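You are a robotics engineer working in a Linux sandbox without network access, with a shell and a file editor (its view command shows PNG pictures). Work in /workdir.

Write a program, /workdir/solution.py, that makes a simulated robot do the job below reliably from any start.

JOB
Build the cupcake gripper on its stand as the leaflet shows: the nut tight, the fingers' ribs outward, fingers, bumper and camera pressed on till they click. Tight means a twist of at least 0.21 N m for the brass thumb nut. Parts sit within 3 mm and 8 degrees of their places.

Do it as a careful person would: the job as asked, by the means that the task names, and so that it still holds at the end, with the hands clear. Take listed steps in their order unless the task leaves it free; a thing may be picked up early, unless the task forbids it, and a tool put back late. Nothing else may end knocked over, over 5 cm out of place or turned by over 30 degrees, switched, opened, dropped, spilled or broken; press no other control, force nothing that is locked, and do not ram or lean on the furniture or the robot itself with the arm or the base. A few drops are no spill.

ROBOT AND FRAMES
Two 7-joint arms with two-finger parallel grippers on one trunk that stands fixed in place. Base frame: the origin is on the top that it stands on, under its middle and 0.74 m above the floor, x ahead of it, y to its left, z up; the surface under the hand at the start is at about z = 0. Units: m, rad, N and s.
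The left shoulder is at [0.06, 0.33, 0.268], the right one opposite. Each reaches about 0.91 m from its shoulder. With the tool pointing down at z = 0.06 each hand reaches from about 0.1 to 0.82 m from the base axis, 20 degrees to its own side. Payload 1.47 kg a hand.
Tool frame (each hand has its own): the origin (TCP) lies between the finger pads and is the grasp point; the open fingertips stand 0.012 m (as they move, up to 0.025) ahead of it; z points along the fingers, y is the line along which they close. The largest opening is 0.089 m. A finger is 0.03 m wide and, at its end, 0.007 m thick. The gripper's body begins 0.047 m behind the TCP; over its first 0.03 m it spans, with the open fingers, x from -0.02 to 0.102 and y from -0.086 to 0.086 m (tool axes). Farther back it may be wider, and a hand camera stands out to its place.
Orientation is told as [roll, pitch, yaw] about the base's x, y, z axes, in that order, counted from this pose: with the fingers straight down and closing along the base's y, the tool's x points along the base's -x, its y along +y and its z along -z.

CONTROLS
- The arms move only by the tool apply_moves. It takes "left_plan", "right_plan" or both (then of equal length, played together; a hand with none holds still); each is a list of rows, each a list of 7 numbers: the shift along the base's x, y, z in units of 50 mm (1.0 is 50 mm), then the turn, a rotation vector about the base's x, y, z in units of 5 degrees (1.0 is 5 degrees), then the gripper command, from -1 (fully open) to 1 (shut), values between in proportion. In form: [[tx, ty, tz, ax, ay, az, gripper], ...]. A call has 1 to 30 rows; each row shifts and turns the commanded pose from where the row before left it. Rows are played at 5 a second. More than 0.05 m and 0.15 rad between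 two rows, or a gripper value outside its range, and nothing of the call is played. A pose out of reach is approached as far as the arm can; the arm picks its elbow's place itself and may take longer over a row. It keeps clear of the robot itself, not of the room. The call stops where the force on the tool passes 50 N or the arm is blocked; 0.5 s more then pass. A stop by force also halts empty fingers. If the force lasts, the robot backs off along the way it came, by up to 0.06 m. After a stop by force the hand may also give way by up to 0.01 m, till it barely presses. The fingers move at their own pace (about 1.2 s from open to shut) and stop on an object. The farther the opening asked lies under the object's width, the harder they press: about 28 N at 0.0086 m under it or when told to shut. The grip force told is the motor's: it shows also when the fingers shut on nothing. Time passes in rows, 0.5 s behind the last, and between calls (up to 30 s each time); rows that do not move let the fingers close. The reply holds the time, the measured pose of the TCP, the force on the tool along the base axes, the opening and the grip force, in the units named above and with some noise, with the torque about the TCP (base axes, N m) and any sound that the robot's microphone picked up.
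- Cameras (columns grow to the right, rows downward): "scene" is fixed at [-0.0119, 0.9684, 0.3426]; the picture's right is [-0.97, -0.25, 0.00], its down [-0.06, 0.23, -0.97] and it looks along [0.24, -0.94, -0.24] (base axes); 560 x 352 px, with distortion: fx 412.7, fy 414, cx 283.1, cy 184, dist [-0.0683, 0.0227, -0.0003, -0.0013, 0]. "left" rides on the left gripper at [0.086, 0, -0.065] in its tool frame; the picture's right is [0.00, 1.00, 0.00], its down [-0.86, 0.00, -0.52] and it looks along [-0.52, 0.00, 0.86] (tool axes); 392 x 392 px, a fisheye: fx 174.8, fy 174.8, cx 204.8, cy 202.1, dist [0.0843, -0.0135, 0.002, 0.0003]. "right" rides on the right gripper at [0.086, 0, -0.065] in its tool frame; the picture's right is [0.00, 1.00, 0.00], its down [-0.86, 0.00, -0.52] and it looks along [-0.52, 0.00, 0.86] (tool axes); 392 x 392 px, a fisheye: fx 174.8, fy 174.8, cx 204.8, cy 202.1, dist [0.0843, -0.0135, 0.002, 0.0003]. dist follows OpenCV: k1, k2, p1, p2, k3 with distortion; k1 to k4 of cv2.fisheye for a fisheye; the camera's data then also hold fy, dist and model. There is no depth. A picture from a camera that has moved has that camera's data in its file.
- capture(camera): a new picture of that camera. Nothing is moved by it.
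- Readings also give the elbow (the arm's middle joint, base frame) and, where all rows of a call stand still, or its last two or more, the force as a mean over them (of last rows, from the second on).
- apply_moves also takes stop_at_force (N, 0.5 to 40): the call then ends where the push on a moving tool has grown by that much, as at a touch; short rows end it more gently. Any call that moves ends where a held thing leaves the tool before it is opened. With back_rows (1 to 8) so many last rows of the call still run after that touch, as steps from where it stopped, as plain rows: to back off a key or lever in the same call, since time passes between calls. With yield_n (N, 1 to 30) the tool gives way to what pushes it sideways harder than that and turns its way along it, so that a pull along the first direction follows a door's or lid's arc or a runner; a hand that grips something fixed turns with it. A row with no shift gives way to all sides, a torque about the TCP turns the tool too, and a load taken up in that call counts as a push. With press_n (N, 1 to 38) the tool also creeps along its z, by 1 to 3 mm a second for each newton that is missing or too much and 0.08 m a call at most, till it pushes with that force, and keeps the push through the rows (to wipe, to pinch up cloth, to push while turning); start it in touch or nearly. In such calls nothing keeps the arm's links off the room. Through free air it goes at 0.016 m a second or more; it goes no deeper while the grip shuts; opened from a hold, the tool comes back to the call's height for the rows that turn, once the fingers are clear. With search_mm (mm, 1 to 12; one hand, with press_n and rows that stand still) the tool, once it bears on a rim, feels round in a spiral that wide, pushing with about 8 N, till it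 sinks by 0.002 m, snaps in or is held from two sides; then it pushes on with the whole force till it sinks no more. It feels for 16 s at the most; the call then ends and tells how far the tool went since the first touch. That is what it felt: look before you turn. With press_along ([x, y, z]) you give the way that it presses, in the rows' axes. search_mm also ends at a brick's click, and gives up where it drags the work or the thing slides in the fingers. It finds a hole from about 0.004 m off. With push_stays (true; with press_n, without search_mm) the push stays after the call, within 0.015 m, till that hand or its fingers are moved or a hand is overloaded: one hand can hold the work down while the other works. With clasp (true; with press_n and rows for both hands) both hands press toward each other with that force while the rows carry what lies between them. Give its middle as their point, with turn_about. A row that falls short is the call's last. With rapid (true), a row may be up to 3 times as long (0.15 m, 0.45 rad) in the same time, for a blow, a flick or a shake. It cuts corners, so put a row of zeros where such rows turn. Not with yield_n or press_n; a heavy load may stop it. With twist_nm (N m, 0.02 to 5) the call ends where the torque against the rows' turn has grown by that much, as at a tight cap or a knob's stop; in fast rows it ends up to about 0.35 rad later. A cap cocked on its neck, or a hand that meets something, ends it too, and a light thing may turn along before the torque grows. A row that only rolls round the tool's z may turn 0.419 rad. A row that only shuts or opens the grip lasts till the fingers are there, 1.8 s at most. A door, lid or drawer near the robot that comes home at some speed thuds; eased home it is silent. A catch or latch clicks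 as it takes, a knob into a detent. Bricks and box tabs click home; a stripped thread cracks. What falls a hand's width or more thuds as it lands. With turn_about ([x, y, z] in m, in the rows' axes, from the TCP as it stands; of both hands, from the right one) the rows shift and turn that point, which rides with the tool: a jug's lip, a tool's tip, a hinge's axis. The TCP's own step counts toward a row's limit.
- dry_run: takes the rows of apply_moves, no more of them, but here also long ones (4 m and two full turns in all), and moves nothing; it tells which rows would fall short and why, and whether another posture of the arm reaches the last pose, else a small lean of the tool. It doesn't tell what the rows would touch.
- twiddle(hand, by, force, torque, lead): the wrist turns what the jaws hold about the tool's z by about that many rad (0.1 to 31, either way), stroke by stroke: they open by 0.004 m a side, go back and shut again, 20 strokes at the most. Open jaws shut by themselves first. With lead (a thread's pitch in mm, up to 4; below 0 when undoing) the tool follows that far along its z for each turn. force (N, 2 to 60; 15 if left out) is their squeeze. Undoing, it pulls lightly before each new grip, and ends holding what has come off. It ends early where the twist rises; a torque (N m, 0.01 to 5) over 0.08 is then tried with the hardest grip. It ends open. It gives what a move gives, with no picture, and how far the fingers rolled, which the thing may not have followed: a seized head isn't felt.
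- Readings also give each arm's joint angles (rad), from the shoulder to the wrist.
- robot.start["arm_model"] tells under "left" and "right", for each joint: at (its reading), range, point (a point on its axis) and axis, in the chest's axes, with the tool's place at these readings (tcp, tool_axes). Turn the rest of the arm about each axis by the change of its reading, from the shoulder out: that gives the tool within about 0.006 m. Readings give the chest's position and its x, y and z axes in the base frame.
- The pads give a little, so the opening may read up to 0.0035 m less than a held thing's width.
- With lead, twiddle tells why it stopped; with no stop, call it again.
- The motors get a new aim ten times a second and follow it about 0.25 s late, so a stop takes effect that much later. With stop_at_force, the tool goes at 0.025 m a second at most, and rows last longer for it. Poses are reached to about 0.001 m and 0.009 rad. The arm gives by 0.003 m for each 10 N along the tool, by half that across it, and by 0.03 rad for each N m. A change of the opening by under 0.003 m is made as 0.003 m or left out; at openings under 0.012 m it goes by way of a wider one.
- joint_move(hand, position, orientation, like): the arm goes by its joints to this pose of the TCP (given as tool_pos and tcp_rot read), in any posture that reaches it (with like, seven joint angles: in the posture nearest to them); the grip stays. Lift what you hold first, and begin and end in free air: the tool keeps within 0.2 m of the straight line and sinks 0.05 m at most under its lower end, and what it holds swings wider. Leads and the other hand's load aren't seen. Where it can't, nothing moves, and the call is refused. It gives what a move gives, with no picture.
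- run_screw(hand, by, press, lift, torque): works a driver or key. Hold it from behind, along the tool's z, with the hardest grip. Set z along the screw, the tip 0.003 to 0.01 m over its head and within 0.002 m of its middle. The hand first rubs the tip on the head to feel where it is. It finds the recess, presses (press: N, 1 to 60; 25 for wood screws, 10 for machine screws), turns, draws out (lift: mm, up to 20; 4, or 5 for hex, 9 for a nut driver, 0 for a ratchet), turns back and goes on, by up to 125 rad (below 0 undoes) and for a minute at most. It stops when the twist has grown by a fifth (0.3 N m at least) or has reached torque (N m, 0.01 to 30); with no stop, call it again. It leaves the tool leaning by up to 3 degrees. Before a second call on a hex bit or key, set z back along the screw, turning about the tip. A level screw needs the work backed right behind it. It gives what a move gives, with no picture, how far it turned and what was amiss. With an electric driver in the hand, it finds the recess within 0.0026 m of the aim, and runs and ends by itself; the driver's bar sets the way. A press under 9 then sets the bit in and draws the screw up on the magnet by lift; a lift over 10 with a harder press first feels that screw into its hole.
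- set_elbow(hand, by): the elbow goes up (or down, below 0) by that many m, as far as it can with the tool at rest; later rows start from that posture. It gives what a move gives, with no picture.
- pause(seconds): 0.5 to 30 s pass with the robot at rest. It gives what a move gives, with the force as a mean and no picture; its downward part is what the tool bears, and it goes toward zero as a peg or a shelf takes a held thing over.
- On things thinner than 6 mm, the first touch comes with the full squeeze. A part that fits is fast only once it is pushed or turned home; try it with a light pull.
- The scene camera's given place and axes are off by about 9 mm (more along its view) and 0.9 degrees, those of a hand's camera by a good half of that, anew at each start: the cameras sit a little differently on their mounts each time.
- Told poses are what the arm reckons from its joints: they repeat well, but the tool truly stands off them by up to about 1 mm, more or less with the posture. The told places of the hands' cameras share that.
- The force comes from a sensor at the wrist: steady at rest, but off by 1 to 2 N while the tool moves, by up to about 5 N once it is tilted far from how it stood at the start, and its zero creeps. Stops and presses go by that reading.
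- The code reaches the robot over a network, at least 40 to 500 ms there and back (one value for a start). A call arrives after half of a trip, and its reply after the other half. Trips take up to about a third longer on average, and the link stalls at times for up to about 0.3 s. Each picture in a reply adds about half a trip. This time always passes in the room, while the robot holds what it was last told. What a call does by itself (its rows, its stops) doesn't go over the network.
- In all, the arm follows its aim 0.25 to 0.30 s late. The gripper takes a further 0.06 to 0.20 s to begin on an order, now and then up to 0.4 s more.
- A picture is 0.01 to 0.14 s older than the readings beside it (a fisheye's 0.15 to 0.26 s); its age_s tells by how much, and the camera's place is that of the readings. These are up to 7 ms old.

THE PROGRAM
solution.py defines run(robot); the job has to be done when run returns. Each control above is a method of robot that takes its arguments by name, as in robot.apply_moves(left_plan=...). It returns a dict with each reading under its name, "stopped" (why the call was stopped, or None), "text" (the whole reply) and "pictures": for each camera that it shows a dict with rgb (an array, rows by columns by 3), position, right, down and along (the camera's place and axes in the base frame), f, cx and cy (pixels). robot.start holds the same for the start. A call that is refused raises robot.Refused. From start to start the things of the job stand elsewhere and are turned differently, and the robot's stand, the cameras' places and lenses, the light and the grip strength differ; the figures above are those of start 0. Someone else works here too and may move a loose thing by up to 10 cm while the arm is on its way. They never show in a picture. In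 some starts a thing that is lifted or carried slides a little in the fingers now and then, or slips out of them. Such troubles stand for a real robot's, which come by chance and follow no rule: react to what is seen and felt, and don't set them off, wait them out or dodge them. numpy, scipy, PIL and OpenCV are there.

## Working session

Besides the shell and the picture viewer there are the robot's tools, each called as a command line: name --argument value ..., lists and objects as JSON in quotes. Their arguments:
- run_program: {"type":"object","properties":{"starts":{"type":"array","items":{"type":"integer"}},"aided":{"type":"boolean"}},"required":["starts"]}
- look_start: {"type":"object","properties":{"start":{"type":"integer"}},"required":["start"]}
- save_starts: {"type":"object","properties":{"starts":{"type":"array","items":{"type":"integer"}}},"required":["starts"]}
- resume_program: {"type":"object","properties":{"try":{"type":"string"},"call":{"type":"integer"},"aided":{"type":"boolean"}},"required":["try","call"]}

Start 0 reads:
time_s: 0.0
left_tool_pos: [0.3598, 0.1545, 0.351]
left_tcp_rot: [-0.002, 0.0, 0.002]
left_contact_force: [0.0, 0.0, 0.0]
left_ft_torque: [0.0, 0.0, 0.0]
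left_width: 0.0887
left_grasp_force: 0.0
left_joint angles: [1.094, -0.497, -0.424, 2.108, -0.197, 1.492, -2.409]
left_elbow: [0.034, 0.427, 0.548]
right_tool_pos: [0.3768, -0.1059, 0.3322]
right_tcp_rot: [0.0, 0.002, 0.0]
right_contact_force: [0.0, 0.0, 0.0]
right_ft_torque: [0.0, 0.0, 0.0]
right_width: 0.0887
right_grasp_force: 0.0
right_joint angles: [0.824, -0.312, -0.175, 2.054, -0.054, 1.396, -2.477]
right_elbow: [0.039, -0.3662, 0.5629]
chest position: [-0.0, 0.0, 0.2679]
chest axes: [[1.0, 0.0004, 0.0], [-0.0004, 1.0, 0.0], [0.0, 0.0, 1.0]]
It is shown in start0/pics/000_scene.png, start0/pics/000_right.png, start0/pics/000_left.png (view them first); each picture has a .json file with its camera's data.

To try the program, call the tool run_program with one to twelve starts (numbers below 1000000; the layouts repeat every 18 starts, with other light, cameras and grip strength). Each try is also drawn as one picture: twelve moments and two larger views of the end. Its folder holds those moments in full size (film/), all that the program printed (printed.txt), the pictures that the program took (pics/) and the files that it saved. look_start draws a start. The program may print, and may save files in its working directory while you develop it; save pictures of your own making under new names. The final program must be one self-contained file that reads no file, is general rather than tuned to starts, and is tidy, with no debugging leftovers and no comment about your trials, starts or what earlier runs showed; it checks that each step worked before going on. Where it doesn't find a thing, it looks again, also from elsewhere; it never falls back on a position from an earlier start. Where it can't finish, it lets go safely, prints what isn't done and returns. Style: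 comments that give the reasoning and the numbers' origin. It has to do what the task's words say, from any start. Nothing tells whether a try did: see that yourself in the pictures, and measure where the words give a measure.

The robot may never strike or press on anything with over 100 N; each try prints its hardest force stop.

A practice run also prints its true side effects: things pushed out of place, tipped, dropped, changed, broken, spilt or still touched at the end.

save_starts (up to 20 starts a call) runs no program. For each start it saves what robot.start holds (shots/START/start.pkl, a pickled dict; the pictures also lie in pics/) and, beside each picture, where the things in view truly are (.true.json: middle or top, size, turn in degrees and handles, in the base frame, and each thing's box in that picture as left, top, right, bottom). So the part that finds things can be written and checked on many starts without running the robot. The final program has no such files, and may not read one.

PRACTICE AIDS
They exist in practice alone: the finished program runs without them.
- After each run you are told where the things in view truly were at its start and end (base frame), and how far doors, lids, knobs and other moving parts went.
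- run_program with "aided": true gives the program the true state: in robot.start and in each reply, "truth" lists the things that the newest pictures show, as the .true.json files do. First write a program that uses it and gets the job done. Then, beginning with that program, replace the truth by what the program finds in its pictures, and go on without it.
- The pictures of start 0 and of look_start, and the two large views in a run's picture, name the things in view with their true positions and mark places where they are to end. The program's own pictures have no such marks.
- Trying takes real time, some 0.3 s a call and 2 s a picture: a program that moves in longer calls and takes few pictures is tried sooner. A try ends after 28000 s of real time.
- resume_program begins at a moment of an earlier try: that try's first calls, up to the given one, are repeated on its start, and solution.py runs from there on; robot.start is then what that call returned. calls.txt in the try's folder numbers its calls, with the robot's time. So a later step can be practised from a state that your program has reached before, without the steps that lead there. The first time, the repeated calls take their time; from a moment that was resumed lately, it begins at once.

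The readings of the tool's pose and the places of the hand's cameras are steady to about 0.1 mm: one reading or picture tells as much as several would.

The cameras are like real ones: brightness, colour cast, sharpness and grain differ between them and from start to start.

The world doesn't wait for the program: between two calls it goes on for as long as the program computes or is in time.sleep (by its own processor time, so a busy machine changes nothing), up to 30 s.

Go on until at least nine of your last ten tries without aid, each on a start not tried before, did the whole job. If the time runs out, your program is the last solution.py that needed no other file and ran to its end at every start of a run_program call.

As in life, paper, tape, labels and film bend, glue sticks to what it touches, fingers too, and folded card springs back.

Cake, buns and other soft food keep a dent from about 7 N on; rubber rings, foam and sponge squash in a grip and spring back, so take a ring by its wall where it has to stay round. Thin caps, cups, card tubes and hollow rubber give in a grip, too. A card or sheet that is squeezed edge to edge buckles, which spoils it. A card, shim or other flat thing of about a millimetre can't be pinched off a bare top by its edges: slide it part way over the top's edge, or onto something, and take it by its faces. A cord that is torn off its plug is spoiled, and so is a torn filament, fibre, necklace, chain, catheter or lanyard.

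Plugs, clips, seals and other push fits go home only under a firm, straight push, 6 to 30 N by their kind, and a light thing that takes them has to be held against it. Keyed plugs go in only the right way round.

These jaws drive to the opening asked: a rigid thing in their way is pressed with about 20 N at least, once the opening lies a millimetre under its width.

```bash
cd /workdir; ls -laR . | head -60; cat start0/pics/*.json; nproc; python3 -c "import cv2, scipy, numpy; print(cv2.__version__, scipy.__version__, numpy.__version__)"
```

```text
.:
total 16
drwxr-xr-x  4 agent agent 4096 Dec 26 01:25 .
drwxr-xr-x 22 root  root  4096 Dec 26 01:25 ..
drwxr-xr-x  2 agent agent 4096 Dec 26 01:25 pics
drwxr-xr-x  3 agent agent 4096 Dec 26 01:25 start0

./pics:
total 8
drwxr-xr-x 2 agent agent 4096 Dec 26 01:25 .
drwxr-xr-x 4 agent agent 4096 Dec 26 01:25 ..

./start0:
total 12
drwxr-xr-x 3 agent agent 4096 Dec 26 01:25 .
drwxr-xr-x 4 agent agent 4096 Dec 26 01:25 ..
drwxr-xr-x 2 agent agent 4096 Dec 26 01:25 pics

./start0/pics:
total 688
drwxr-xr-x 2 agent agent   4096 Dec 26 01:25 .
drwxr-xr-x 3 agent agent   4096 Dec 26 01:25 ..
-rw-r--r-- 1 agent agent    272 Jan  1  1970 000_left.json
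-rw-r--r-- 1 agent agent 222344 Jan  1  1970 000_left.png
-rw-r--r-- 1 agent agent    273 Jan  1  1970 000_right.json
-rw-r--r-- 1 agent agent 207970 Jan  1  1970 000_right.png
-rw-r--r-- 1 agent agent    279 Jan  1  1970 000_scene.json
-rw-r--r-- 1 agent agent 247802 Jan  1  1970 000_scene.png
{"position": [0.2729, 0.1545, 0.4159], "right": [-0.0008, 1.0, -0.0018], "down": [0.8548, 0.0016, 0.5189], "along": [0.5189, -0.0012, -0.8548], "f": 174.8, "cx": 204.8, "cy": 202.1, "fy": 174.8, "dist": [0.0843, -0.0135, 0.002, 0.0003], "model": "fisheye", "age_s": 0.225}{"position": [0.2905, -0.1049, 0.3966], "right": [0.0006, 1.0, -0.0004], "down": [0.8562, -0.0003, 0.5168], "along": [0.5168, -0.0005, -0.8562], "f": 174.8, "cx": 204.8, "cy": 202.1, "fy": 174.8, "dist": [0.0843, -0.0135, 0.002, 0.0003], "model": "fisheye", "age_s": 0.202}{"position": [-0.0119, 0.9684, 0.3426], "right": [-0.9688, -0.248, 0.0], "down": [-0.0601, 0.2346, -0.9702], "along": [0.2406, -0.9399, -0.2422], "f": 412.7, "cx": 283.1, "cy": 184.0, "fy": 414.0, "dist": [-0.0683, 0.0227, -0.0003, -0.0013, 0], "model": "radial", "age_s": 0.121}2
4.12.0 1.16.1 2.3.5
```

View /workdir/start0/pics/000_scene.png

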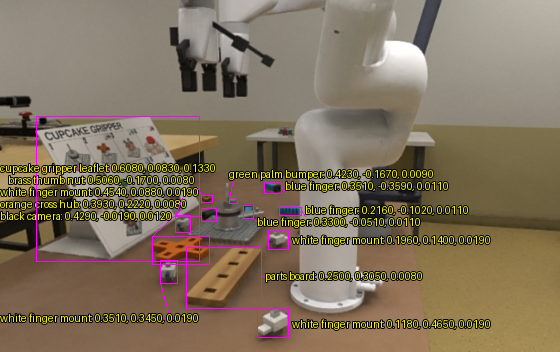

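View /workdir/start0/pics/000_right.png

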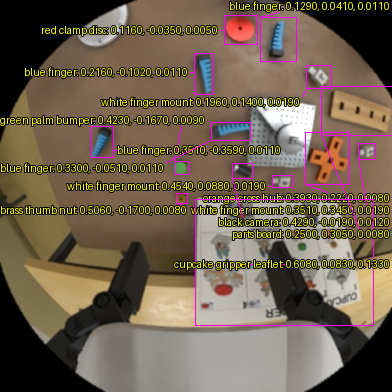

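View /workdir/start0/pics/000_left.png

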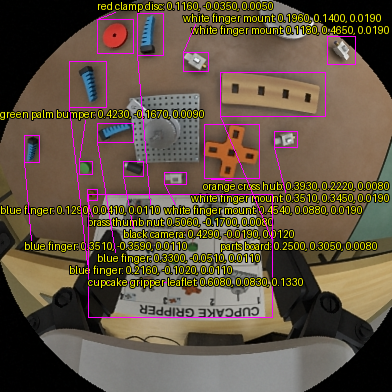

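save_starts --starts '[0,1,2,3,4,5,6,7,8,9,10,11,12,13,14,15,16,17]'

```text
shots/0: start.pkl, pics/000_scene.true.json, pics/000_right.true.json, pics/000_left.true.json
shots/1: start.pkl, pics/000_scene.true.json, pics/000_right.true.json, pics/000_left.true.json
shots/2: start.pkl, pics/000_scene.true.json, pics/000_right.true.json, pics/000_left.true.json
shots/3: start.pkl, pics/000_scene.true.json, pics/000_right.true.json, pics/000_left.true.json
shots/4: start.pkl, pics/000_scene.true.json, pics/000_right.true.json, pics/000_left.true.json
shots/5: start.pkl, pics/000_scene.true.json, pics/000_right.true.json, pics/000_left.true.json
shots/6: start.pkl, pics/000_scene.true.json, pics/000_right.true.json, pics/000_left.true.json
shots/7: start.pkl, pics/000_scene.true.json, pics/000_right.true.json, pics/000_left.true.json
shots/8: start.pkl, pics/000_scene.true.json, pics/000_right.true.json, pics/000_left.true.json
shots/9: start.pkl, pics/000_scene.true.json, pics/000_right.true.json, pics/000_left.true.json
shots/10: start.pkl, pics/000_scene.true.json, pics/000_right.true.json, pics/000_left.true.json
shots/11: start.pkl, pics/000_scene.true.json, pics/000_right.true.json, pics/000_left.true.json
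shots/12: start.pkl, pics/000_scene.true.json, pics/000_right.true.json, pics/000_left.true.json
shots/13: start.pkl, pics/000_scene.true.json, pics/000_right.true.json, pics/000_left.true.json
shots/14: start.pkl, pics/000_scene.true.json, pics/000_right.true.json, pics/000_left.true.json
shots/15: start.pkl, pics/000_scene.true.json, pics/000_right.true.json, pics/000_left.true.json
shots/16: start.pkl, pics/000_scene.true.json, pics/000_right.true.json, pics/000_left.true.json
shots/17: start.pkl, pics/000_scene.true.json, pics/000_right.true.json, pics/000_left.true.json
```

```bash
cd /workdir; ls -R shots | head -40; cat shots/0/pics/*left.true.json
```

```text
shots:
0
1
10
11
12
13
14
15
16
17
2
3
4
5
6
7
8
9

shots/0:
pics
start.pkl

shots/0/pics:
000_left.json
000_left.png
000_left.true.json
000_right.json
000_right.png
000_right.true.json
000_scene.json
000_scene.png
000_scene.true.json

shots/1:
pics
start.pkl

shots/1/pics:
{"time_s": 0.0, "things": [{"name": "orange cross hub", "centre": [0.393, 0.222, 0.008], "size": [0.126, 0.126, 0.015], "yaw": 82.0, "tilt": 0, "foot_top_z": [0.0, 0.015], "box": [204, 124, 259, 178]}, {"name": "white finger mount", "centre": [0.118, 0.465, 0.019], "size": [0.051, 0.024, 0.038], "yaw": -123.0, "tilt": 0, "foot_top_z": [0.0, 0.038], "box": [327, 36, 355, 64]}, {"name": "white finger mount", "centre": [0.351, 0.345, 0.019], "size": [0.051, 0.024, 0.038], "yaw": 111.0, "tilt": 0, "foot_top_z": [0.0, 0.038], "box": [274, 131, 297, 147]}, {"name": "white finger mount", "centre": [0.454, 0.088, 0.019], "size": [0.051, 0.024, 0.038], "yaw": 90.0, "tilt": 0, "foot_top_z": [0.0, 0.038], "box": [164, 172, 186, 184]}, {"name": "white finger mount", "centre": [0.196, 0.14, 0.019], "size": [0.051, 0.024, 0.038], "yaw": 57.0, "tilt":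 0, "foot_top_z": [0.0, 0.038], "box": [183, 52, 208, 71]}, {"name": "red clamp disc", "centre": [0.116, -0.035, 0.005], "size": [0.056, 0.056, 0.009], "yaw": -21.0, "tilt": 0, "foot_top_z": [0.0, 0.009], "box": [97, 19, 133, 53]}, {"name": "brass thumb nut", "centre": [0.506, -0.17, 0.008], "size": [0.03, 0.028, 0.016], "yaw": 98.0, "tilt": 0, "foot_top_z": [0.0, 0.016], "box": [87, 189, 97, 200]}, {"name": "green palm bumper", "centre": [0.423, -0.167, 0.009], "size": [0.032, 0.032, 0.017], "yaw": 175.0, "tilt": 0, "foot_top_z": [0.0, 0.017], "box": [79, 161, 92, 174]}, {"name": "black camera", "centre": [0.429, -0.019, 0.012], "size": [0.024, 0.024, 0.043], "yaw": -115.0, "tilt": 90, "foot_top_z": [0.0, 0.024], "box": [123, 161, 143, 176]}, {"name": "blue finger", "centre": [0.129, 0.041, 0.011], "size": [0.029, 0.024, 0.078], "yaw": -88.0, "tilt": 92, "foot_top_z": [-0.002, 0.024], "box": [137, 13, 163, 55]}, {"name": "blue finger", "centre": [0.351, -0.359, 0.011], "size": [0.029, 0.024, 0.078], "yaw": 60.0, "tilt": 92, "foot_top_z": [-0.002, 0.024], "box": [24, 135, 39, 162]}, {"name": "blue finger", "centre": [0.33, -0.051, 0.011], "size": [0.029, 0.024, 0.078], "yaw": -160.0, "tilt": 92, "foot_top_z": [-0.002, 0.024], "box": [97, 123, 133, 142]}, {"name": "blue finger", "centre": [0.216, -0.102, 0.011], "size": [0.029, 0.024, 0.078], "yaw": 107.0, "tilt": 92, "foot_top_z": [-0.002, 0.024], "box": [69, 61, 106, 107]}, {"name": "cupcake gripper leaflet", "centre": [0.608, 0.083, 0.133], "size": [0.42, 0.193, 0.265], "yaw": -90.0, "tilt": 0, "foot_top_z": [0.0, 0.265], "box": [88, 194, 272, 317]}, {"name": "parts board", "centre": [0.25, 0.305, 0.008], "size": [0.224, 0.066, 0.015], "yaw": -90.0, "tilt": 0, "foot_top_z": [0.0, 0.015], "box": [220, 72, 325, 116]}]}
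```

```bash
cd /workdir; mkdir -p tmp; python3 -c "
import pickle, json, numpy as np, cv2
s=pickle.load(open('shots/0/start.pkl','rb'))
for k,v in s.items():
    if k=='pictures':
        for c,p in v.items(): print(c,{a:(b if a!='rgb' else b.shape) for a,b in p.items()})
    else: print(k, repr(v))
for c in ['left','right','scene']:
    im=cv2.imread(f'shots/0/pics/000_{c}.png')
    cv2.imwrite(f'tmp/{c}.png',cv2.resize(im,None,fx=3,fy=3,interpolation=cv2.INTER_CUBIC))
"

```

```text
stopped None
text 'time_s: 0.0\nleft_tool_pos: [0.3598, 0.1545, 0.351]\nleft_tcp_rot: [-0.002, 0.0, 0.002]\nleft_contact_force: [0.0, 0.0, 0.0]\nleft_ft_torque: [0.0, 0.0, 0.0]\nleft_width: 0.0887\nleft_grasp_force: 0.0\nleft_joint angles: [1.094, -0.497, -0.424, 2.108, -0.197, 1.492, -2.409]\nleft_elbow: [0.034, 0.427, 0.548]\nright_tool_pos: [0.3768, -0.1059, 0.3322]\nright_tcp_rot: [0.0, 0.002, 0.0]\nright_contact_force: [0.0, 0.0, 0.0]\nright_ft_torque: [0.0, 0.0, 0.0]\nright_width: 0.0887\nright_grasp_force: 0.0\nright_joint angles: [0.824, -0.312, -0.175, 2.054, -0.054, 1.396, -2.477]\nright_elbow: [0.039, -0.3662, 0.5629]\nchest position: [-0.0, 0.0, 0.2679]\nchest axes: [[1.0, 0.0004, 0.0], [-0.0004, 1.0, 0.0], [0.0, 0.0, 1.0]]'
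time_s 0.0
left_tool_pos [0.3598, 0.1545, 0.351]
left_tcp_rot [-0.002, 0.0, 0.002]
left_contact_force [0.0, 0.0, 0.0]
left_ft_torque [0.0, 0.0, 0.0]
left_width 0.0887
left_grasp_force 0.0
left_joint angles [1.094, -0.497, -0.424, 2.108, -0.197, 1.492, -2.409]
left_elbow [0.034, 0.427, 0.548]
right_tool_pos [0.3768, -0.1059, 0.3322]
right_tcp_rot [0.0, 0.002, 0.0]
right_contact_force [0.0, 0.0, 0.0]
right_ft_torque [0.0, 0.0, 0.0]
right_width 0.0887
right_grasp_force 0.0
right_joint angles [0.824, -0.312, -0.175, 2.054, -0.054, 1.396, -2.477]
right_elbow [0.039, -0.3662, 0.5629]
chest position [-0.0, 0.0, 0.2679]
chest axes [[1.0, 0.0004, 0.0], [-0.0004, 1.0, 0.0], [0.0, 0.0, 1.0]]
scene {'position': array([-0.0119,  0.9684,  0.3426]), 'right': array([-0.9688, -0.248 ,  0.    ]), 'down': array([-0.0601,  0.2346, -0.9702]), 'along': array([ 0.2406, -0.9399, -0.2422]), 'f': 412.7, 'cx': 283.1, 'cy': 184.0, 'fy': 414.0, 'dist': array([-0.0683,  0.0227, -0.0003, -0.0013,  0.    ]), 'model': 'radial', 'age_s': 0.121, 'rgb': (352, 560, 3)}
right {'position': array([ 0.2905, -0.1049,  0.3966]), 'right': array([ 6.e-04,  1.e+00, -4.e-04]), 'down': array([ 8.562e-01, -3.000e-04,  5.168e-01]), 'along': array([ 5.168e-01, -5.000e-04, -8.562e-01]), 'f': 174.8, 'cx': 204.8, 'cy': 202.1, 'fy': 174.8, 'dist': array([ 0.0843, -0.0135,  0.002 ,  0.0003]), 'model': 'fisheye', 'age_s': 0.202, 'rgb': (392, 392, 3)}
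left {'position': array([0.2729, 0.1545, 0.4159]), 'right': array([-8.0e-04,  1.0e+00, -1.8e-03]), 'down': array([0.8548, 0.0016, 0.5189]), 'along': array([ 0.5189, -0.0012, -0.8548]), 'f': 174.8, 'cx': 204.8, 'cy': 202.1, 'fy': 174.8, 'dist': array([ 0.0843, -0.0135,  0.002 ,  0.0003]), 'model': 'fisheye', 'age_s': 0.225, 'rgb': (392, 392, 3)}
arm_model {'left': {'at': [1.09519, -0.49655, -0.42446, 2.10836, -0.19757, 1.49191, -2.40821], 'range': [[-3.05433, 3.05433], [-2.02458, 2.05949], [-3.05433, 3.05433], [-0.05236, 3.15905], [-3.05433, 3.05433], [-1.65806, 3.10669], [-3.05433, 3.05433]], 'point': [[0.06, 0.33, 0.0], [0.06, 0.33, 0.0], [-0.0039, 0.4541, 0.2576], [0.0346, 0.4266, 0.2804], [0.303, 0.2057, 0.3297], [0.303, 0.2057, 0.3297], [0.3596, 0.1547, 0.2329]], 'axis': [[0.0, 0.0, -1.0], [0.889, 0.4579, 0.0], [0.2182, -0.4236, -0.8792], [0.6443, 0.7392, -0.1963], [-0.7413, 0.6667, 0.0772], [0.6686, 0.7436, -0.0005], [-0.0008, 0.0014, 1.0]], 'slides': [False, False, False, False, False, False, False], 'tcp': [0.3597, 0.1545, 0.0831], 'tool_axes': [[-1.0, -0.001, -0.0008], [-0.001, 1.0, -0.0014], [0.0008, -0.0014, -1.0]]}, 'right': {'at': [0.8231, -0.31294, -0.17541, 2.05495, -0.05358, 1.39644, -2.47592], 'range': [[-3.05433, 3.05433], [-2.02458, 2.05949], [-3.05433, 3.05433], [-0.05236, 3.15905], [-3.05433, 3.05433], [-1.65806, 3.10669], [-3.05433, 3.05433]], 'point': [[0.06, -0.33, 0.0], [0.06, -0.33, 0.0], [-0.0013, -0.3961, 0.2788], [0.0388, -0.3663, 0.2947], [0.3173, -0.153, 0.3111], [0.3173, -0.153, 0.3111], [0.377, -0.1061, 0.214]], 'axis': [[0.0, 0.0, 1.0], [-0.7332, 0.68, 0.0], [-0.2093, -0.2257, 0.9514], [-0.6091, 0.7912, 0.0537], [0.7745, 0.6081, -0.1746], [-0.6174, 0.7866, 0.0009], [-0.0014, 0.0, -1.0]], 'slides': [False, False, False, False, False, False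, False], 'tcp': [0.3768, -0.1061, 0.0642], 'tool_axes': [[-1.0, 0.0001, 0.0014], [0.0001, 1.0, 0.0], [-0.0014, 0.0, -1.0]]}}
```

View /workdir/tmp/left.png

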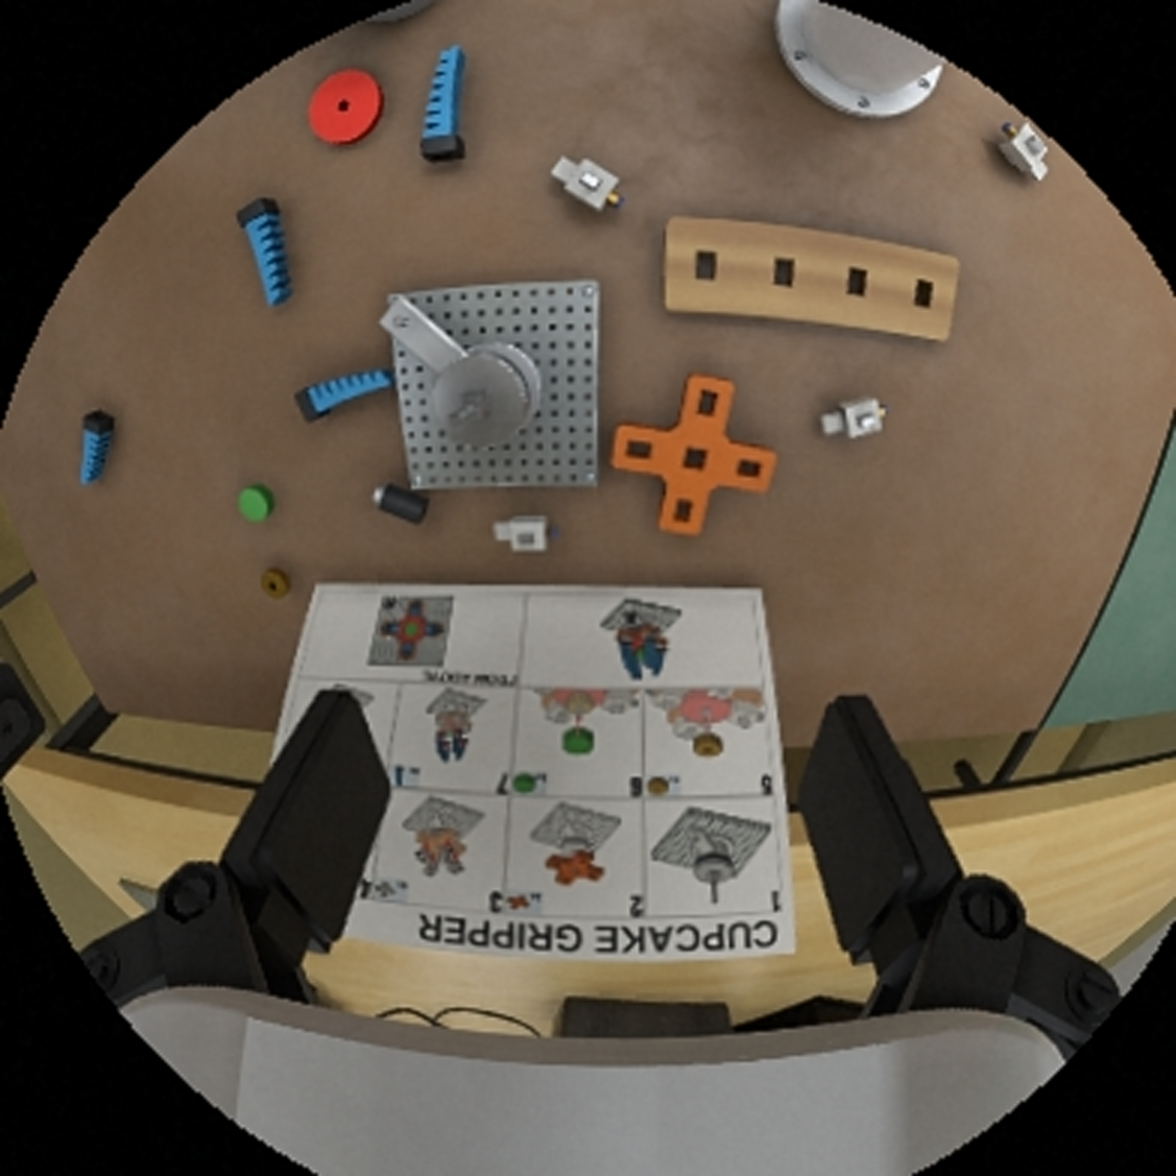

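View /workdir/tmp/scene.png

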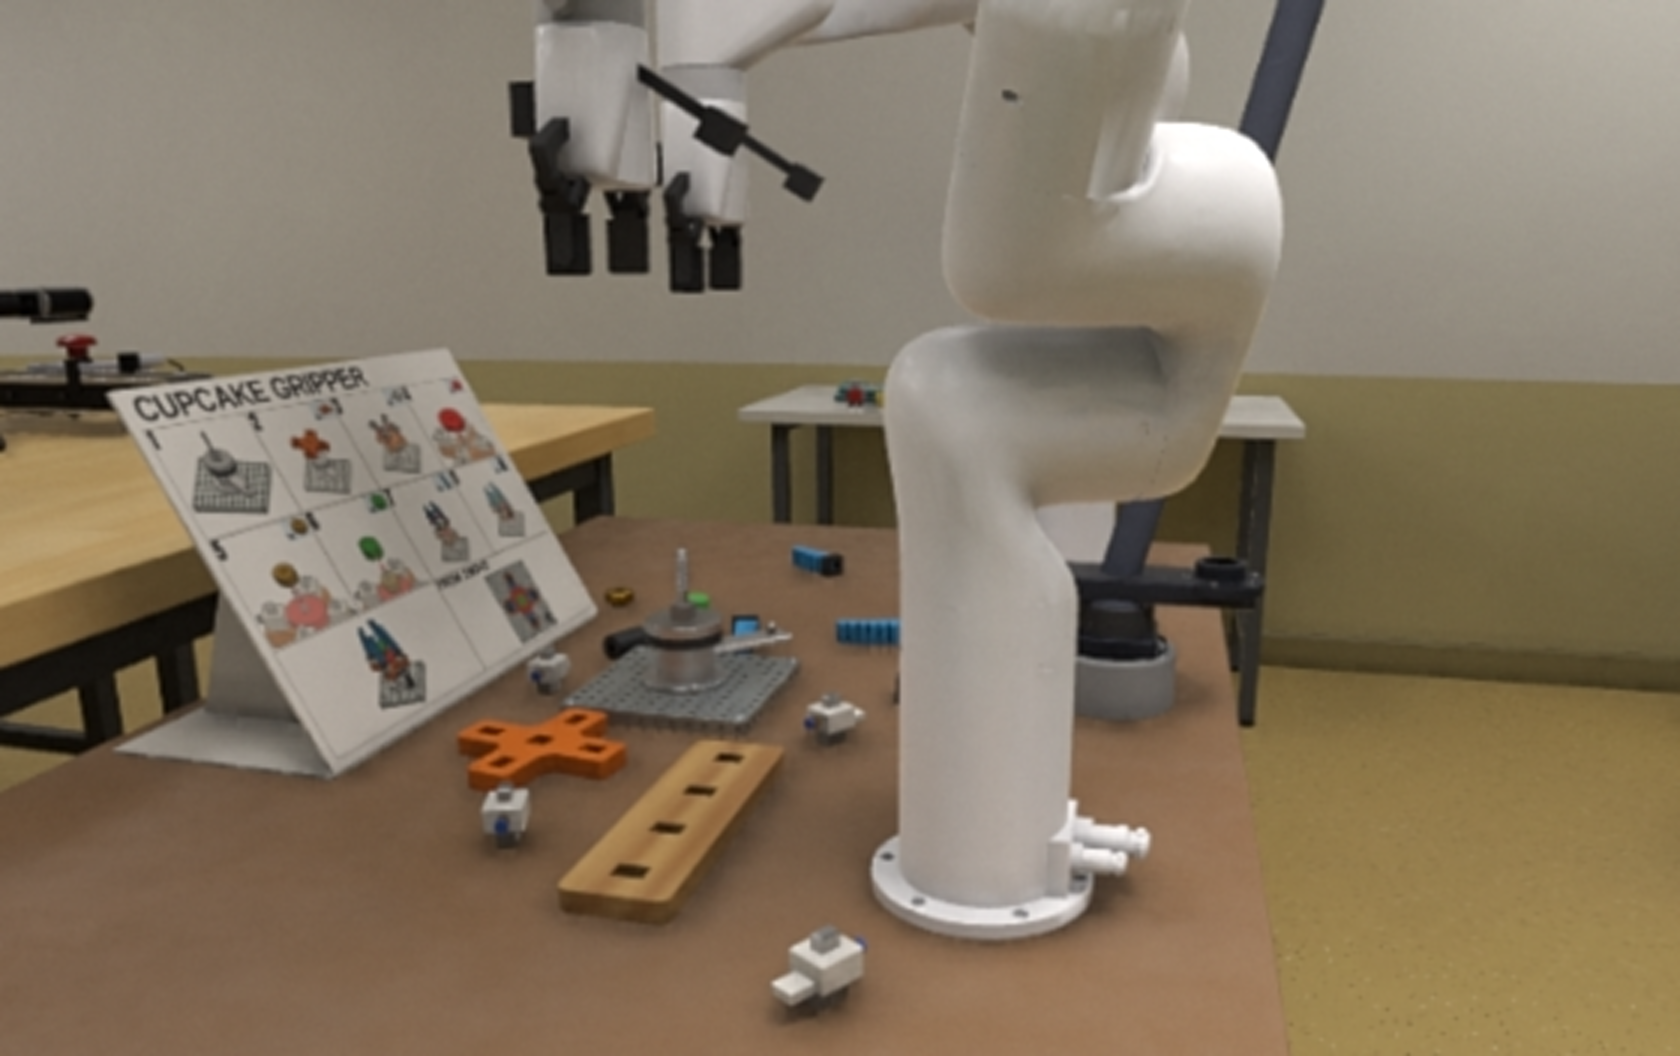

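```bash
cd /workdir; python3 -c "
import pickle, json, numpy as np, cv2
for part in range(3):
  ims=[]
  for i in range(part*6,part*6+6):
    im=cv2.imread(f'shots/{i}/pics/000_left.png')[0:330]
    im=cv2.resize(im,None,fx=1.6,fy=1.6,interpolation=cv2.INTER_CUBIC)
    cv2.putText(im,str(i),(5,25),0,1,(0,255,255),2)
    ims.append(im)
  cv2.imwrite(f'tmp/all{part}.png',np.vstack([np.hstack(ims[:3]),np.hstack(ims[3:])]))
for i in range(18):
    T={}
    for c in ['left','right','scene']:
        for t in json.load(open(f'shots/{i}/pics/000_{c}.true.json'))['things']:
            T[(t['name'],tuple(t['centre']))]=t
    s=pickle.load(open(f'shots/{i}/start.pkl','rb'))
    print('START',i,s['left_tool_pos'],s['right_tool_pos'],s['chest position'],s['chest axes'][0], s['pictures']['scene']['position'])
    print('   ','; '.join(f\"{k[0].split()[-1]} {k[1][0]:.3f},{k[1][1]:.3f},{k[1][2]:.3f} y{t['yaw']:.0f} t{t['tilt']}\" for k,t in sorted(T.items())))
"

```

```text
START 0 [0.3598, 0.1545, 0.351] [0.3768, -0.1059, 0.3322] [-0.0, 0.0, 0.2679] [1.0, 0.0004, 0.0] [-0.0119  0.9684  0.3426]
    camera 0.429,-0.019,0.012 y-115 t90; finger 0.129,0.041,0.011 y-88 t92; finger 0.216,-0.102,0.011 y107 t92; finger 0.330,-0.051,0.011 y-160 t92; finger 0.351,-0.359,0.011 y60 t92; nut 0.506,-0.170,0.008 y98 t0; leaflet 0.608,0.083,0.133 y-90 t0; bumper 0.423,-0.167,0.009 y175 t0; hub 0.393,0.222,0.008 y82 t0; board 0.250,0.305,0.008 y-90 t0; disc 0.116,-0.035,0.005 y-21 t0; mount 0.118,0.465,0.019 y-123 t0; mount 0.196,0.140,0.019 y57 t0; mount 0.351,0.345,0.019 y111 t0; mount 0.454,0.088,0.019 y90 t0
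START 1 [0.4966, -0.0114, 0.2944] [0.3679, -0.3915, 0.3134] [0.0001, 0.0001, 0.268] [1.0, 0.0, 0.0] [-0.0999 -0.9346  1.0834]
    camera 0.479,-0.053,0.012 y155 t90; finger 0.209,-0.489,0.011 y-79 t92; finger 0.221,-0.002,0.011 y57 t92; finger 0.331,-0.255,0.011 y74 t92; finger 0.429,-0.388,0.011 y157 t92; nut 0.278,-0.353,0.008 y-50 t0; leaflet 0.603,-0.077,0.133 y-91 t0; bumper 0.363,-0.363,0.009 y161 t0; hub 0.390,0.084,0.008 y6 t0; board 0.250,0.155,0.008 y-90 t0; disc 0.183,-0.140,0.005 y10 t0; mount 0.111,0.196,0.019 y-23 t0; mount 0.138,0.065,0.019 y-90 t0; mount 0.297,0.208,0.020 y164 t6; mount 0.340,-0.189,0.019 y126 t0
START 2 [0.3192, 0.0349, 0.395] [0.3607, -0.2893, 0.3752] [0.0, 0.0, 0.268] [1.0, 0.0004, 0.0] [0.0803 0.7381 0.6491]
    camera 0.396,-0.470,0.012 y-48 t90; finger 0.125,-0.159,0.011 y117 t92; finger 0.186,-0.277,0.011 y52 t92; finger 0.365,-0.257,0.011 y-151 t92; finger 0.458,-0.020,0.011 y-20 t92; nut 0.418,-0.353,0.008 y144 t0; leaflet 0.607,-0.035,0.133 y-91 t0; bumper 0.371,-0.174,0.009 y-104 t0; hub 0.431,0.274,0.008 y175 t0; board 0.250,0.205,0.008 y-90 t0; disc 0.273,-0.138,0.005 y85 t0; mount 0.143,0.018,0.019 y32 t0; mount 0.167,0.207,0.019 y114 t0; mount 0.361,-0.123,0.019 y-173 t0; mount 0.396,0.146,0.019 y39 t0
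START 3 [0.4071, 0.2198, 0.3171] [0.3823, -0.0839, 0.3402] [-0.0001, 0.0001, 0.2679] [1.0, 0.0, 0.0] [0.034  0.8742 0.6429]
    camera 0.224,0.014,0.012 y-171 t90; finger 0.212,-0.158,0.011 y64 t92; finger 0.340,-0.079,0.011 y-179 t92; finger 0.436,-0.142,0.011 y-111 t92; finger 0.458,0.069,0.011 y-42 t92; nut 0.424,-0.030,0.008 y177 t0; leaflet 0.609,0.070,0.133 y-90 t0; bumper 0.123,-0.016,0.009 y80 t0; hub 0.407,0.241,0.008 y105 t0; board 0.250,0.305,0.008 y-90 t0; disc 0.248,-0.075,0.005 y20 t0; mount 0.104,0.133,0.019 y-178 t0; mount 0.180,0.076,0.019 y-159 t0; mount 0.266,0.167,0.019 y22 t0; mount 0.410,0.389,0.019 y-117 t0
START 4 [0.4623, -0.0188, 0.3209] [0.3711, -0.5083, 0.3352] [0.0001, -0.0, 0.2681] [1.0, 0.0, 0.0] [-0.5648 -1.174   1.224 ]
    camera 0.377,-0.362,0.012 y138 t90; finger 0.210,-0.379,0.011 y107 t92; finger 0.212,-0.475,0.011 y-153 t92; finger 0.416,-0.474,0.011 y-86 t92; finger 0.474,-0.326,0.011 y35 t92; nut 0.299,-0.232,0.008 y50 t0; leaflet 0.609,-0.050,0.133 y-92 t0; bumper 0.513,-0.437,0.009 y-125 t0; hub 0.401,0.194,0.008 y-44 t0; board 0.250,0.155,0.008 y-90 t0; disc 0.230,-0.235,0.005 y85 t0; mount 0.125,-0.099,0.019 y-177 t0; mount 0.172,0.146,0.019 y-104 t0; mount 0.250,-0.139,0.019 y116 t0; mount 0.439,-0.052,0.019 y137 t0
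START 5 [0.3704, 0.1273, 0.3263] [0.3753, -0.2701, 0.3248] [-0.0001, 0.0001, 0.2681] [1.0, 0.0004, 0.0] [-0.2036 -0.4628  1.0226]
    camera 0.256,-0.386,0.012 y-140 t90; finger 0.089,-0.140,0.011 y44 t92; finger 0.177,-0.050,0.011 y-43 t92; finger 0.400,-0.340,0.011 y-90 t92; finger 0.412,-0.443,0.011 y-103 t92; nut 0.174,-0.251,0.008 y-18 t0; leaflet 0.599,-0.034,0.133 y-89 t0; bumper 0.267,-0.293,0.009 y-175 t0; hub 0.391,0.173,0.008 y-110 t0; board 0.250,0.205,0.008 y-90 t0; disc 0.292,-0.162,0.005 y-158 t0; mount 0.195,0.255,0.019 y90 t0; mount 0.279,0.402,0.019 y118 t0; mount 0.379,0.344,0.019 y-176 t0; mount 0.432,-0.152,0.019 y-23 t0
START 6 [0.462, 0.0188, 0.3709] [0.4585, -0.4449, 0.3242] [0.0001, -0.0002, 0.2681] [1.0, 0.0004, 0.0] [-0.106  -0.9962  0.9994]
    camera 0.163,-0.334,0.012 y-5 t90; finger 0.084,-0.079,0.011 y140 t92; finger 0.294,0.010,0.011 y92 t92; finger 0.386,-0.398,0.011 y-134 t92; finger 0.396,-0.286,0.011 y-67 t92; nut 0.270,-0.194,0.008 y-84 t0; leaflet 0.559,-0.080,0.133 y-90 t0; bumper 0.396,0.011,0.009 y50 t0; hub 0.317,0.178,0.008 y91 t0; disc 0.292,-0.295,0.005 y0 t0; mount 0.089,0.055,0.019 y19 t0; mount 0.191,-0.276,0.019 y-40 t0; mount 0.201,-0.044,0.019 y-112 t0; mount 0.382,0.295,0.019 y-121 t0
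START 7 [0.3652, 0.141, 0.3759] [0.409, -0.2166, 0.3102] [-0.0, -0.0, 0.268] [1.0, 0.0, 0.0] [1.3497 0.5532 1.0807]
    camera 0.540,0.051,0.012 y-2 t90; finger 0.271,-0.202,0.011 y47 t92; finger 0.469,-0.123,0.011 y-174 t92; finger 0.493,0.102,0.011 y-119 t92; finger 0.569,-0.139,0.011 y-84 t92; nut 0.360,0.133,0.008 y-32 t0; leaflet 0.623,-0.301,0.133 y180 t0; bumper 0.231,0.116,0.009 y93 t0; hub 0.731,-0.082,0.008 y177 t0; disc 0.419,0.008,0.005 y18 t0; mount 0.588,0.158,0.019 y-153 t0; mount 0.616,0.053,0.019 y16 t0; mount 0.664,0.115,0.019 y-169 t0; mount 0.874,-0.057,0.019 y133 t0
START 8 [0.316, 0.0507, 0.3927] [0.4066, -0.2213, 0.3311] [0.0001, -0.0001, 0.268] [1.0, 0.0004, 0.0] [-0.1108 -0.4185  0.9706]
    camera 0.088,-0.117,0.012 y-69 t90; finger 0.302,-0.187,0.011 y121 t92; finger 0.339,-0.069,0.011 y-70 t92; finger 0.380,-0.277,0.011 y-26 t92; finger 0.467,-0.189,0.011 y23 t92; nut 0.407,-0.382,0.008 y25 t0; leaflet 0.609,0.070,0.133 y-90 t0; bumper 0.248,-0.308,0.009 y-167 t0; hub 0.366,0.316,0.008 y178 t0; disc 0.178,-0.134,0.005 y-101 t0; mount 0.073,0.132,0.019 y-53 t0; mount 0.150,0.468,0.019 y101 t0; mount 0.222,-0.015,0.019 y-172 t0; mount 0.243,0.090,0.019 y20 t0
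START 9 [0.3718, 0.1217, 0.401] [0.4267, -0.246, 0.38] [-0.0001, 0.0001, 0.268] [1.0, 0.0, 0.0] [ 0.5689 -0.7343  0.7425]
    camera 0.383,-0.289,0.012 y21 t90; finger 0.212,-0.122,0.011 y-146 t92; finger 0.360,-0.155,0.011 y124 t92; finger 0.426,-0.080,0.011 y129 t92; finger 0.527,-0.206,0.011 y116 t92; nut 0.398,0.035,0.008 y6 t0; leaflet 0.487,0.162,0.133 y-45 t0; bumper 0.443,-0.355,0.009 y12 t0; hub 0.199,0.186,0.008 y-43 t0; disc 0.266,-0.226,0.005 y-180 t0; mount 0.039,-0.151,0.019 y113 t0; mount 0.091,0.150,0.019 y161 t0; mount 0.128,-0.112,0.019 y130 t0; mount 0.260,0.079,0.019 y101 t0
START 10 [0.3695, 0.13, 0.3135] [0.3681, -0.1323, 0.3607] [0.0001, 0.0, 0.2681] [1.0, 0.0, 0.0] [1.1315 0.7309 0.6976]
    camera 0.341,-0.059,0.012 y-174 t90; finger 0.143,-0.070,0.011 y17 t92; finger 0.233,-0.017,0.011 y35 t92; finger 0.396,-0.036,0.011 y-177 t92; finger 0.502,0.236,0.011 y-59 t92; nut 0.382,0.079,0.008 y57 t0; leaflet 0.572,-0.312,0.133 y-180 t0; bumper 0.334,-0.143,0.009 y175 t0; hub 0.730,-0.107,0.008 y162 t0; disc 0.190,-0.291,0.005 y53 t0; mount 0.460,-0.061,0.019 y77 t0; mount 0.675,0.125,0.019 y172 t0; mount 0.818,0.188,0.019 y-7 t0; mount 0.900,-0.154,0.019 y87 t0
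START 11 [0.3787, 0.101, 0.3668] [0.4071, -0.2195, 0.3172] [-0.0, -0.0001, 0.268] [1.0, 0.0, 0.0] [-1.0279  0.2327  1.2862]
    camera 0.443,-0.193,0.012 y23 t90; finger 0.221,-0.121,0.011 y169 t92; finger 0.414,-0.008,0.011 y-49 t92; finger 0.454,-0.364,0.011 y-27 t92; finger 0.561,-0.159,0.011 y-48 t92; nut 0.660,-0.021,0.008 y98 t0; leaflet 0.452,0.197,0.133 y-45 t0; bumper 0.338,-0.223,0.009 y27 t0; hub 0.161,0.173,0.008 y51 t0; disc 0.337,-0.066,0.005 y100 t0; mount -0.092,0.079,0.019 y-14 t0; mount 0.129,-0.162,0.019 y-62 t0; mount 0.130,-0.069,0.019 y-108 t0; mount 0.184,-0.035,0.019 y-53 t0
START 12 [0.336, 0.3189, 0.3529] [0.3862, -0.062, 0.2932] [0.0002, 0.0, 0.2679] [1.0, -0.0002, 0.0] [-0.5793 -0.0111  1.1507]
    camera 0.200,-0.230,0.012 y80 t90; finger 0.016,-0.131,0.011 y-112 t92; finger 0.022,0.188,0.011 y106 t92; finger 0.209,-0.074,0.011 y28 t92; finger 0.330,-0.027,0.011 y-158 t92; nut 0.232,0.246,0.008 y-56 t0; leaflet 0.551,-0.098,0.133 y-135 t0; bumper 0.216,0.107,0.009 y-168 t0; hub 0.495,0.158,0.008 y102 t0; board 0.463,0.322,0.008 y-135 t0; disc 0.297,0.175,0.005 y33 t0; mount 0.282,0.031,0.019 y-127 t0; mount 0.374,0.328,0.019 y-97 t0; mount 0.490,0.488,0.019 y-155 t0; mount 0.692,0.241,0.019 y170 t0
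START 13 [0.3822, 0.0879, 0.3948] [0.3915, -0.2466, 0.3224] [-0.0, -0.0, 0.2679] [1.0, 0.0004, 0.0] [0.025  0.8242 0.5236]
    camera 0.230,0.002,0.012 y175 t90; finger 0.150,-0.232,0.011 y-135 t92; finger 0.202,-0.109,0.011 y61 t92; finger 0.329,-0.151,0.011 y-147 t92; finger 0.399,-0.183,0.011 y19 t92; nut 0.296,-0.234,0.008 y-95 t0; leaflet 0.609,-0.030,0.133 y-90 t0; bumper 0.411,-0.287,0.009 y-170 t0; hub 0.397,0.107,0.008 y-42 t0; board 0.250,0.205,0.008 y-90 t0; disc 0.571,-0.363,0.005 y99 t0; mount 0.177,0.175,0.019 y-5 t0; mount 0.334,0.277,0.019 y19 t0; mount 0.428,-0.031,0.019 y65 t0; mount 0.541,0.256,0.019 y-89 t0
START 14 [0.4627, -0.0143, 0.3625] [0.3781, -0.5173, 0.3614] [-0.0001, -0.0001, 0.2679] [1.0, 0.0004, 0.0] [ 0.0999 -0.9437  0.6718]
    camera 0.122,-0.098,0.012 y88 t90; finger 0.143,-0.223,0.011 y-27 t92; finger 0.357,-0.301,0.011 y-124 t92; finger 0.449,-0.106,0.011 y156 t92; finger 0.450,-0.201,0.011 y0 t92; nut 0.379,-0.537,0.008 y56 t0; leaflet 0.605,-0.101,0.133 y-87 t0; bumper 0.443,-0.355,0.009 y-137 t0; hub 0.391,0.194,0.008 y143 t0; board 0.250,0.105,0.008 y-90 t0; disc 0.259,-0.255,0.005 y-26 t0; mount 0.094,0.015,0.019 y59 t0; mount 0.156,-0.024,0.019 y95 t0; mount 0.173,0.157,0.019 y-53 t0; mount 0.233,-0.088,0.019 y134 t0
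START 15 [0.319, -0.0339, 0.3817] [0.3735, -0.4261, 0.3422] [-0.0001, -0.0001, 0.268] [1.0, 0.0, 0.0] [ 0.4535 -0.9776  0.7645]
    camera 0.581,-0.217,0.012 y129 t90; finger 0.405,-0.537,0.011 y-167 t92; finger 0.518,-0.231,0.011 y41 t92; finger 0.607,-0.508,0.011 y-86 t92; finger 0.782,-0.242,0.011 y21 t92; nut 0.226,-0.184,0.008 y-118 t0; leaflet 0.571,0.072,0.133 y-45 t0; bumper 0.549,-0.393,0.009 y172 t0; hub 0.288,0.044,0.008 y176 t0; board 0.173,-0.032,0.008 y-45 t0; disc 0.710,-0.155,0.005 y-146 t0; mount 0.019,-0.183,0.019 y-98 t0; mount 0.045,0.141,0.019 y-59 t0; mount 0.100,-0.198,0.019 y-172 t0; mount 0.138,0.207,0.019 y90 t0
START 16 [0.3188, -0.0314, 0.4021] [0.4446, -0.4537, 0.333] [-0.0, -0.0001, 0.2679] [1.0, 0.0004, 0.0] [ 0.0431 -0.8314  0.6197]
    camera 0.302,-0.287,0.012 y-103 t90; finger 0.156,-0.138,0.011 y-174 t92; finger 0.356,-0.358,0.011 y8 t92; finger 0.367,-0.473,0.011 y89 t92; finger 0.441,-0.188,0.011 y-11 t92; nut 0.434,-0.335,0.008 y-132 t0; leaflet 0.590,-0.182,0.133 y-90 t0; bumper 0.165,-0.341,0.009 y14 t0; hub 0.447,0.127,0.008 y-170 t0; board 0.250,0.055,0.008 y-90 t0; disc 0.245,-0.433,0.005 y115 t0; mount 0.138,0.016,0.019 y88 t0; mount 0.186,-0.247,0.019 y-95 t0; mount 0.188,0.138,0.019 y-18 t0; mount 0.337,0.220,0.019 y-100 t0
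START 17 [0.3455, 0.3076, 0.3706] [0.4564, -0.077, 0.3784] [-0.0001, -0.0, 0.2679] [1.0, 0.0004, 0.0] [-0.1587 -0.2736  0.896 ]
    camera 0.016,-0.122,0.012 y-158 t90; finger 0.123,-0.054,0.011 y-56 t92; finger 0.262,-0.212,0.011 y63 t92; finger 0.301,-0.021,0.011 y-18 t92; finger 0.418,0.032,0.011 y-1 t92; nut 0.229,0.002,0.008 y-169 t0; leaflet 0.559,0.120,0.133 y-90 t0; bumper 0.200,-0.061,0.009 y157 t0; hub 0.346,0.283,0.008 y-117 t0; board 0.200,0.355,0.008 y-90 t0; disc 0.355,-0.122,0.005 y-151 t0; mount 0.075,0.142,0.019 y-25 t0; mount 0.103,0.433,0.019 y29 t0; mount 0.138,0.185,0.019 y93 t0; mount 0.344,0.423,0.019 y31 t0
```

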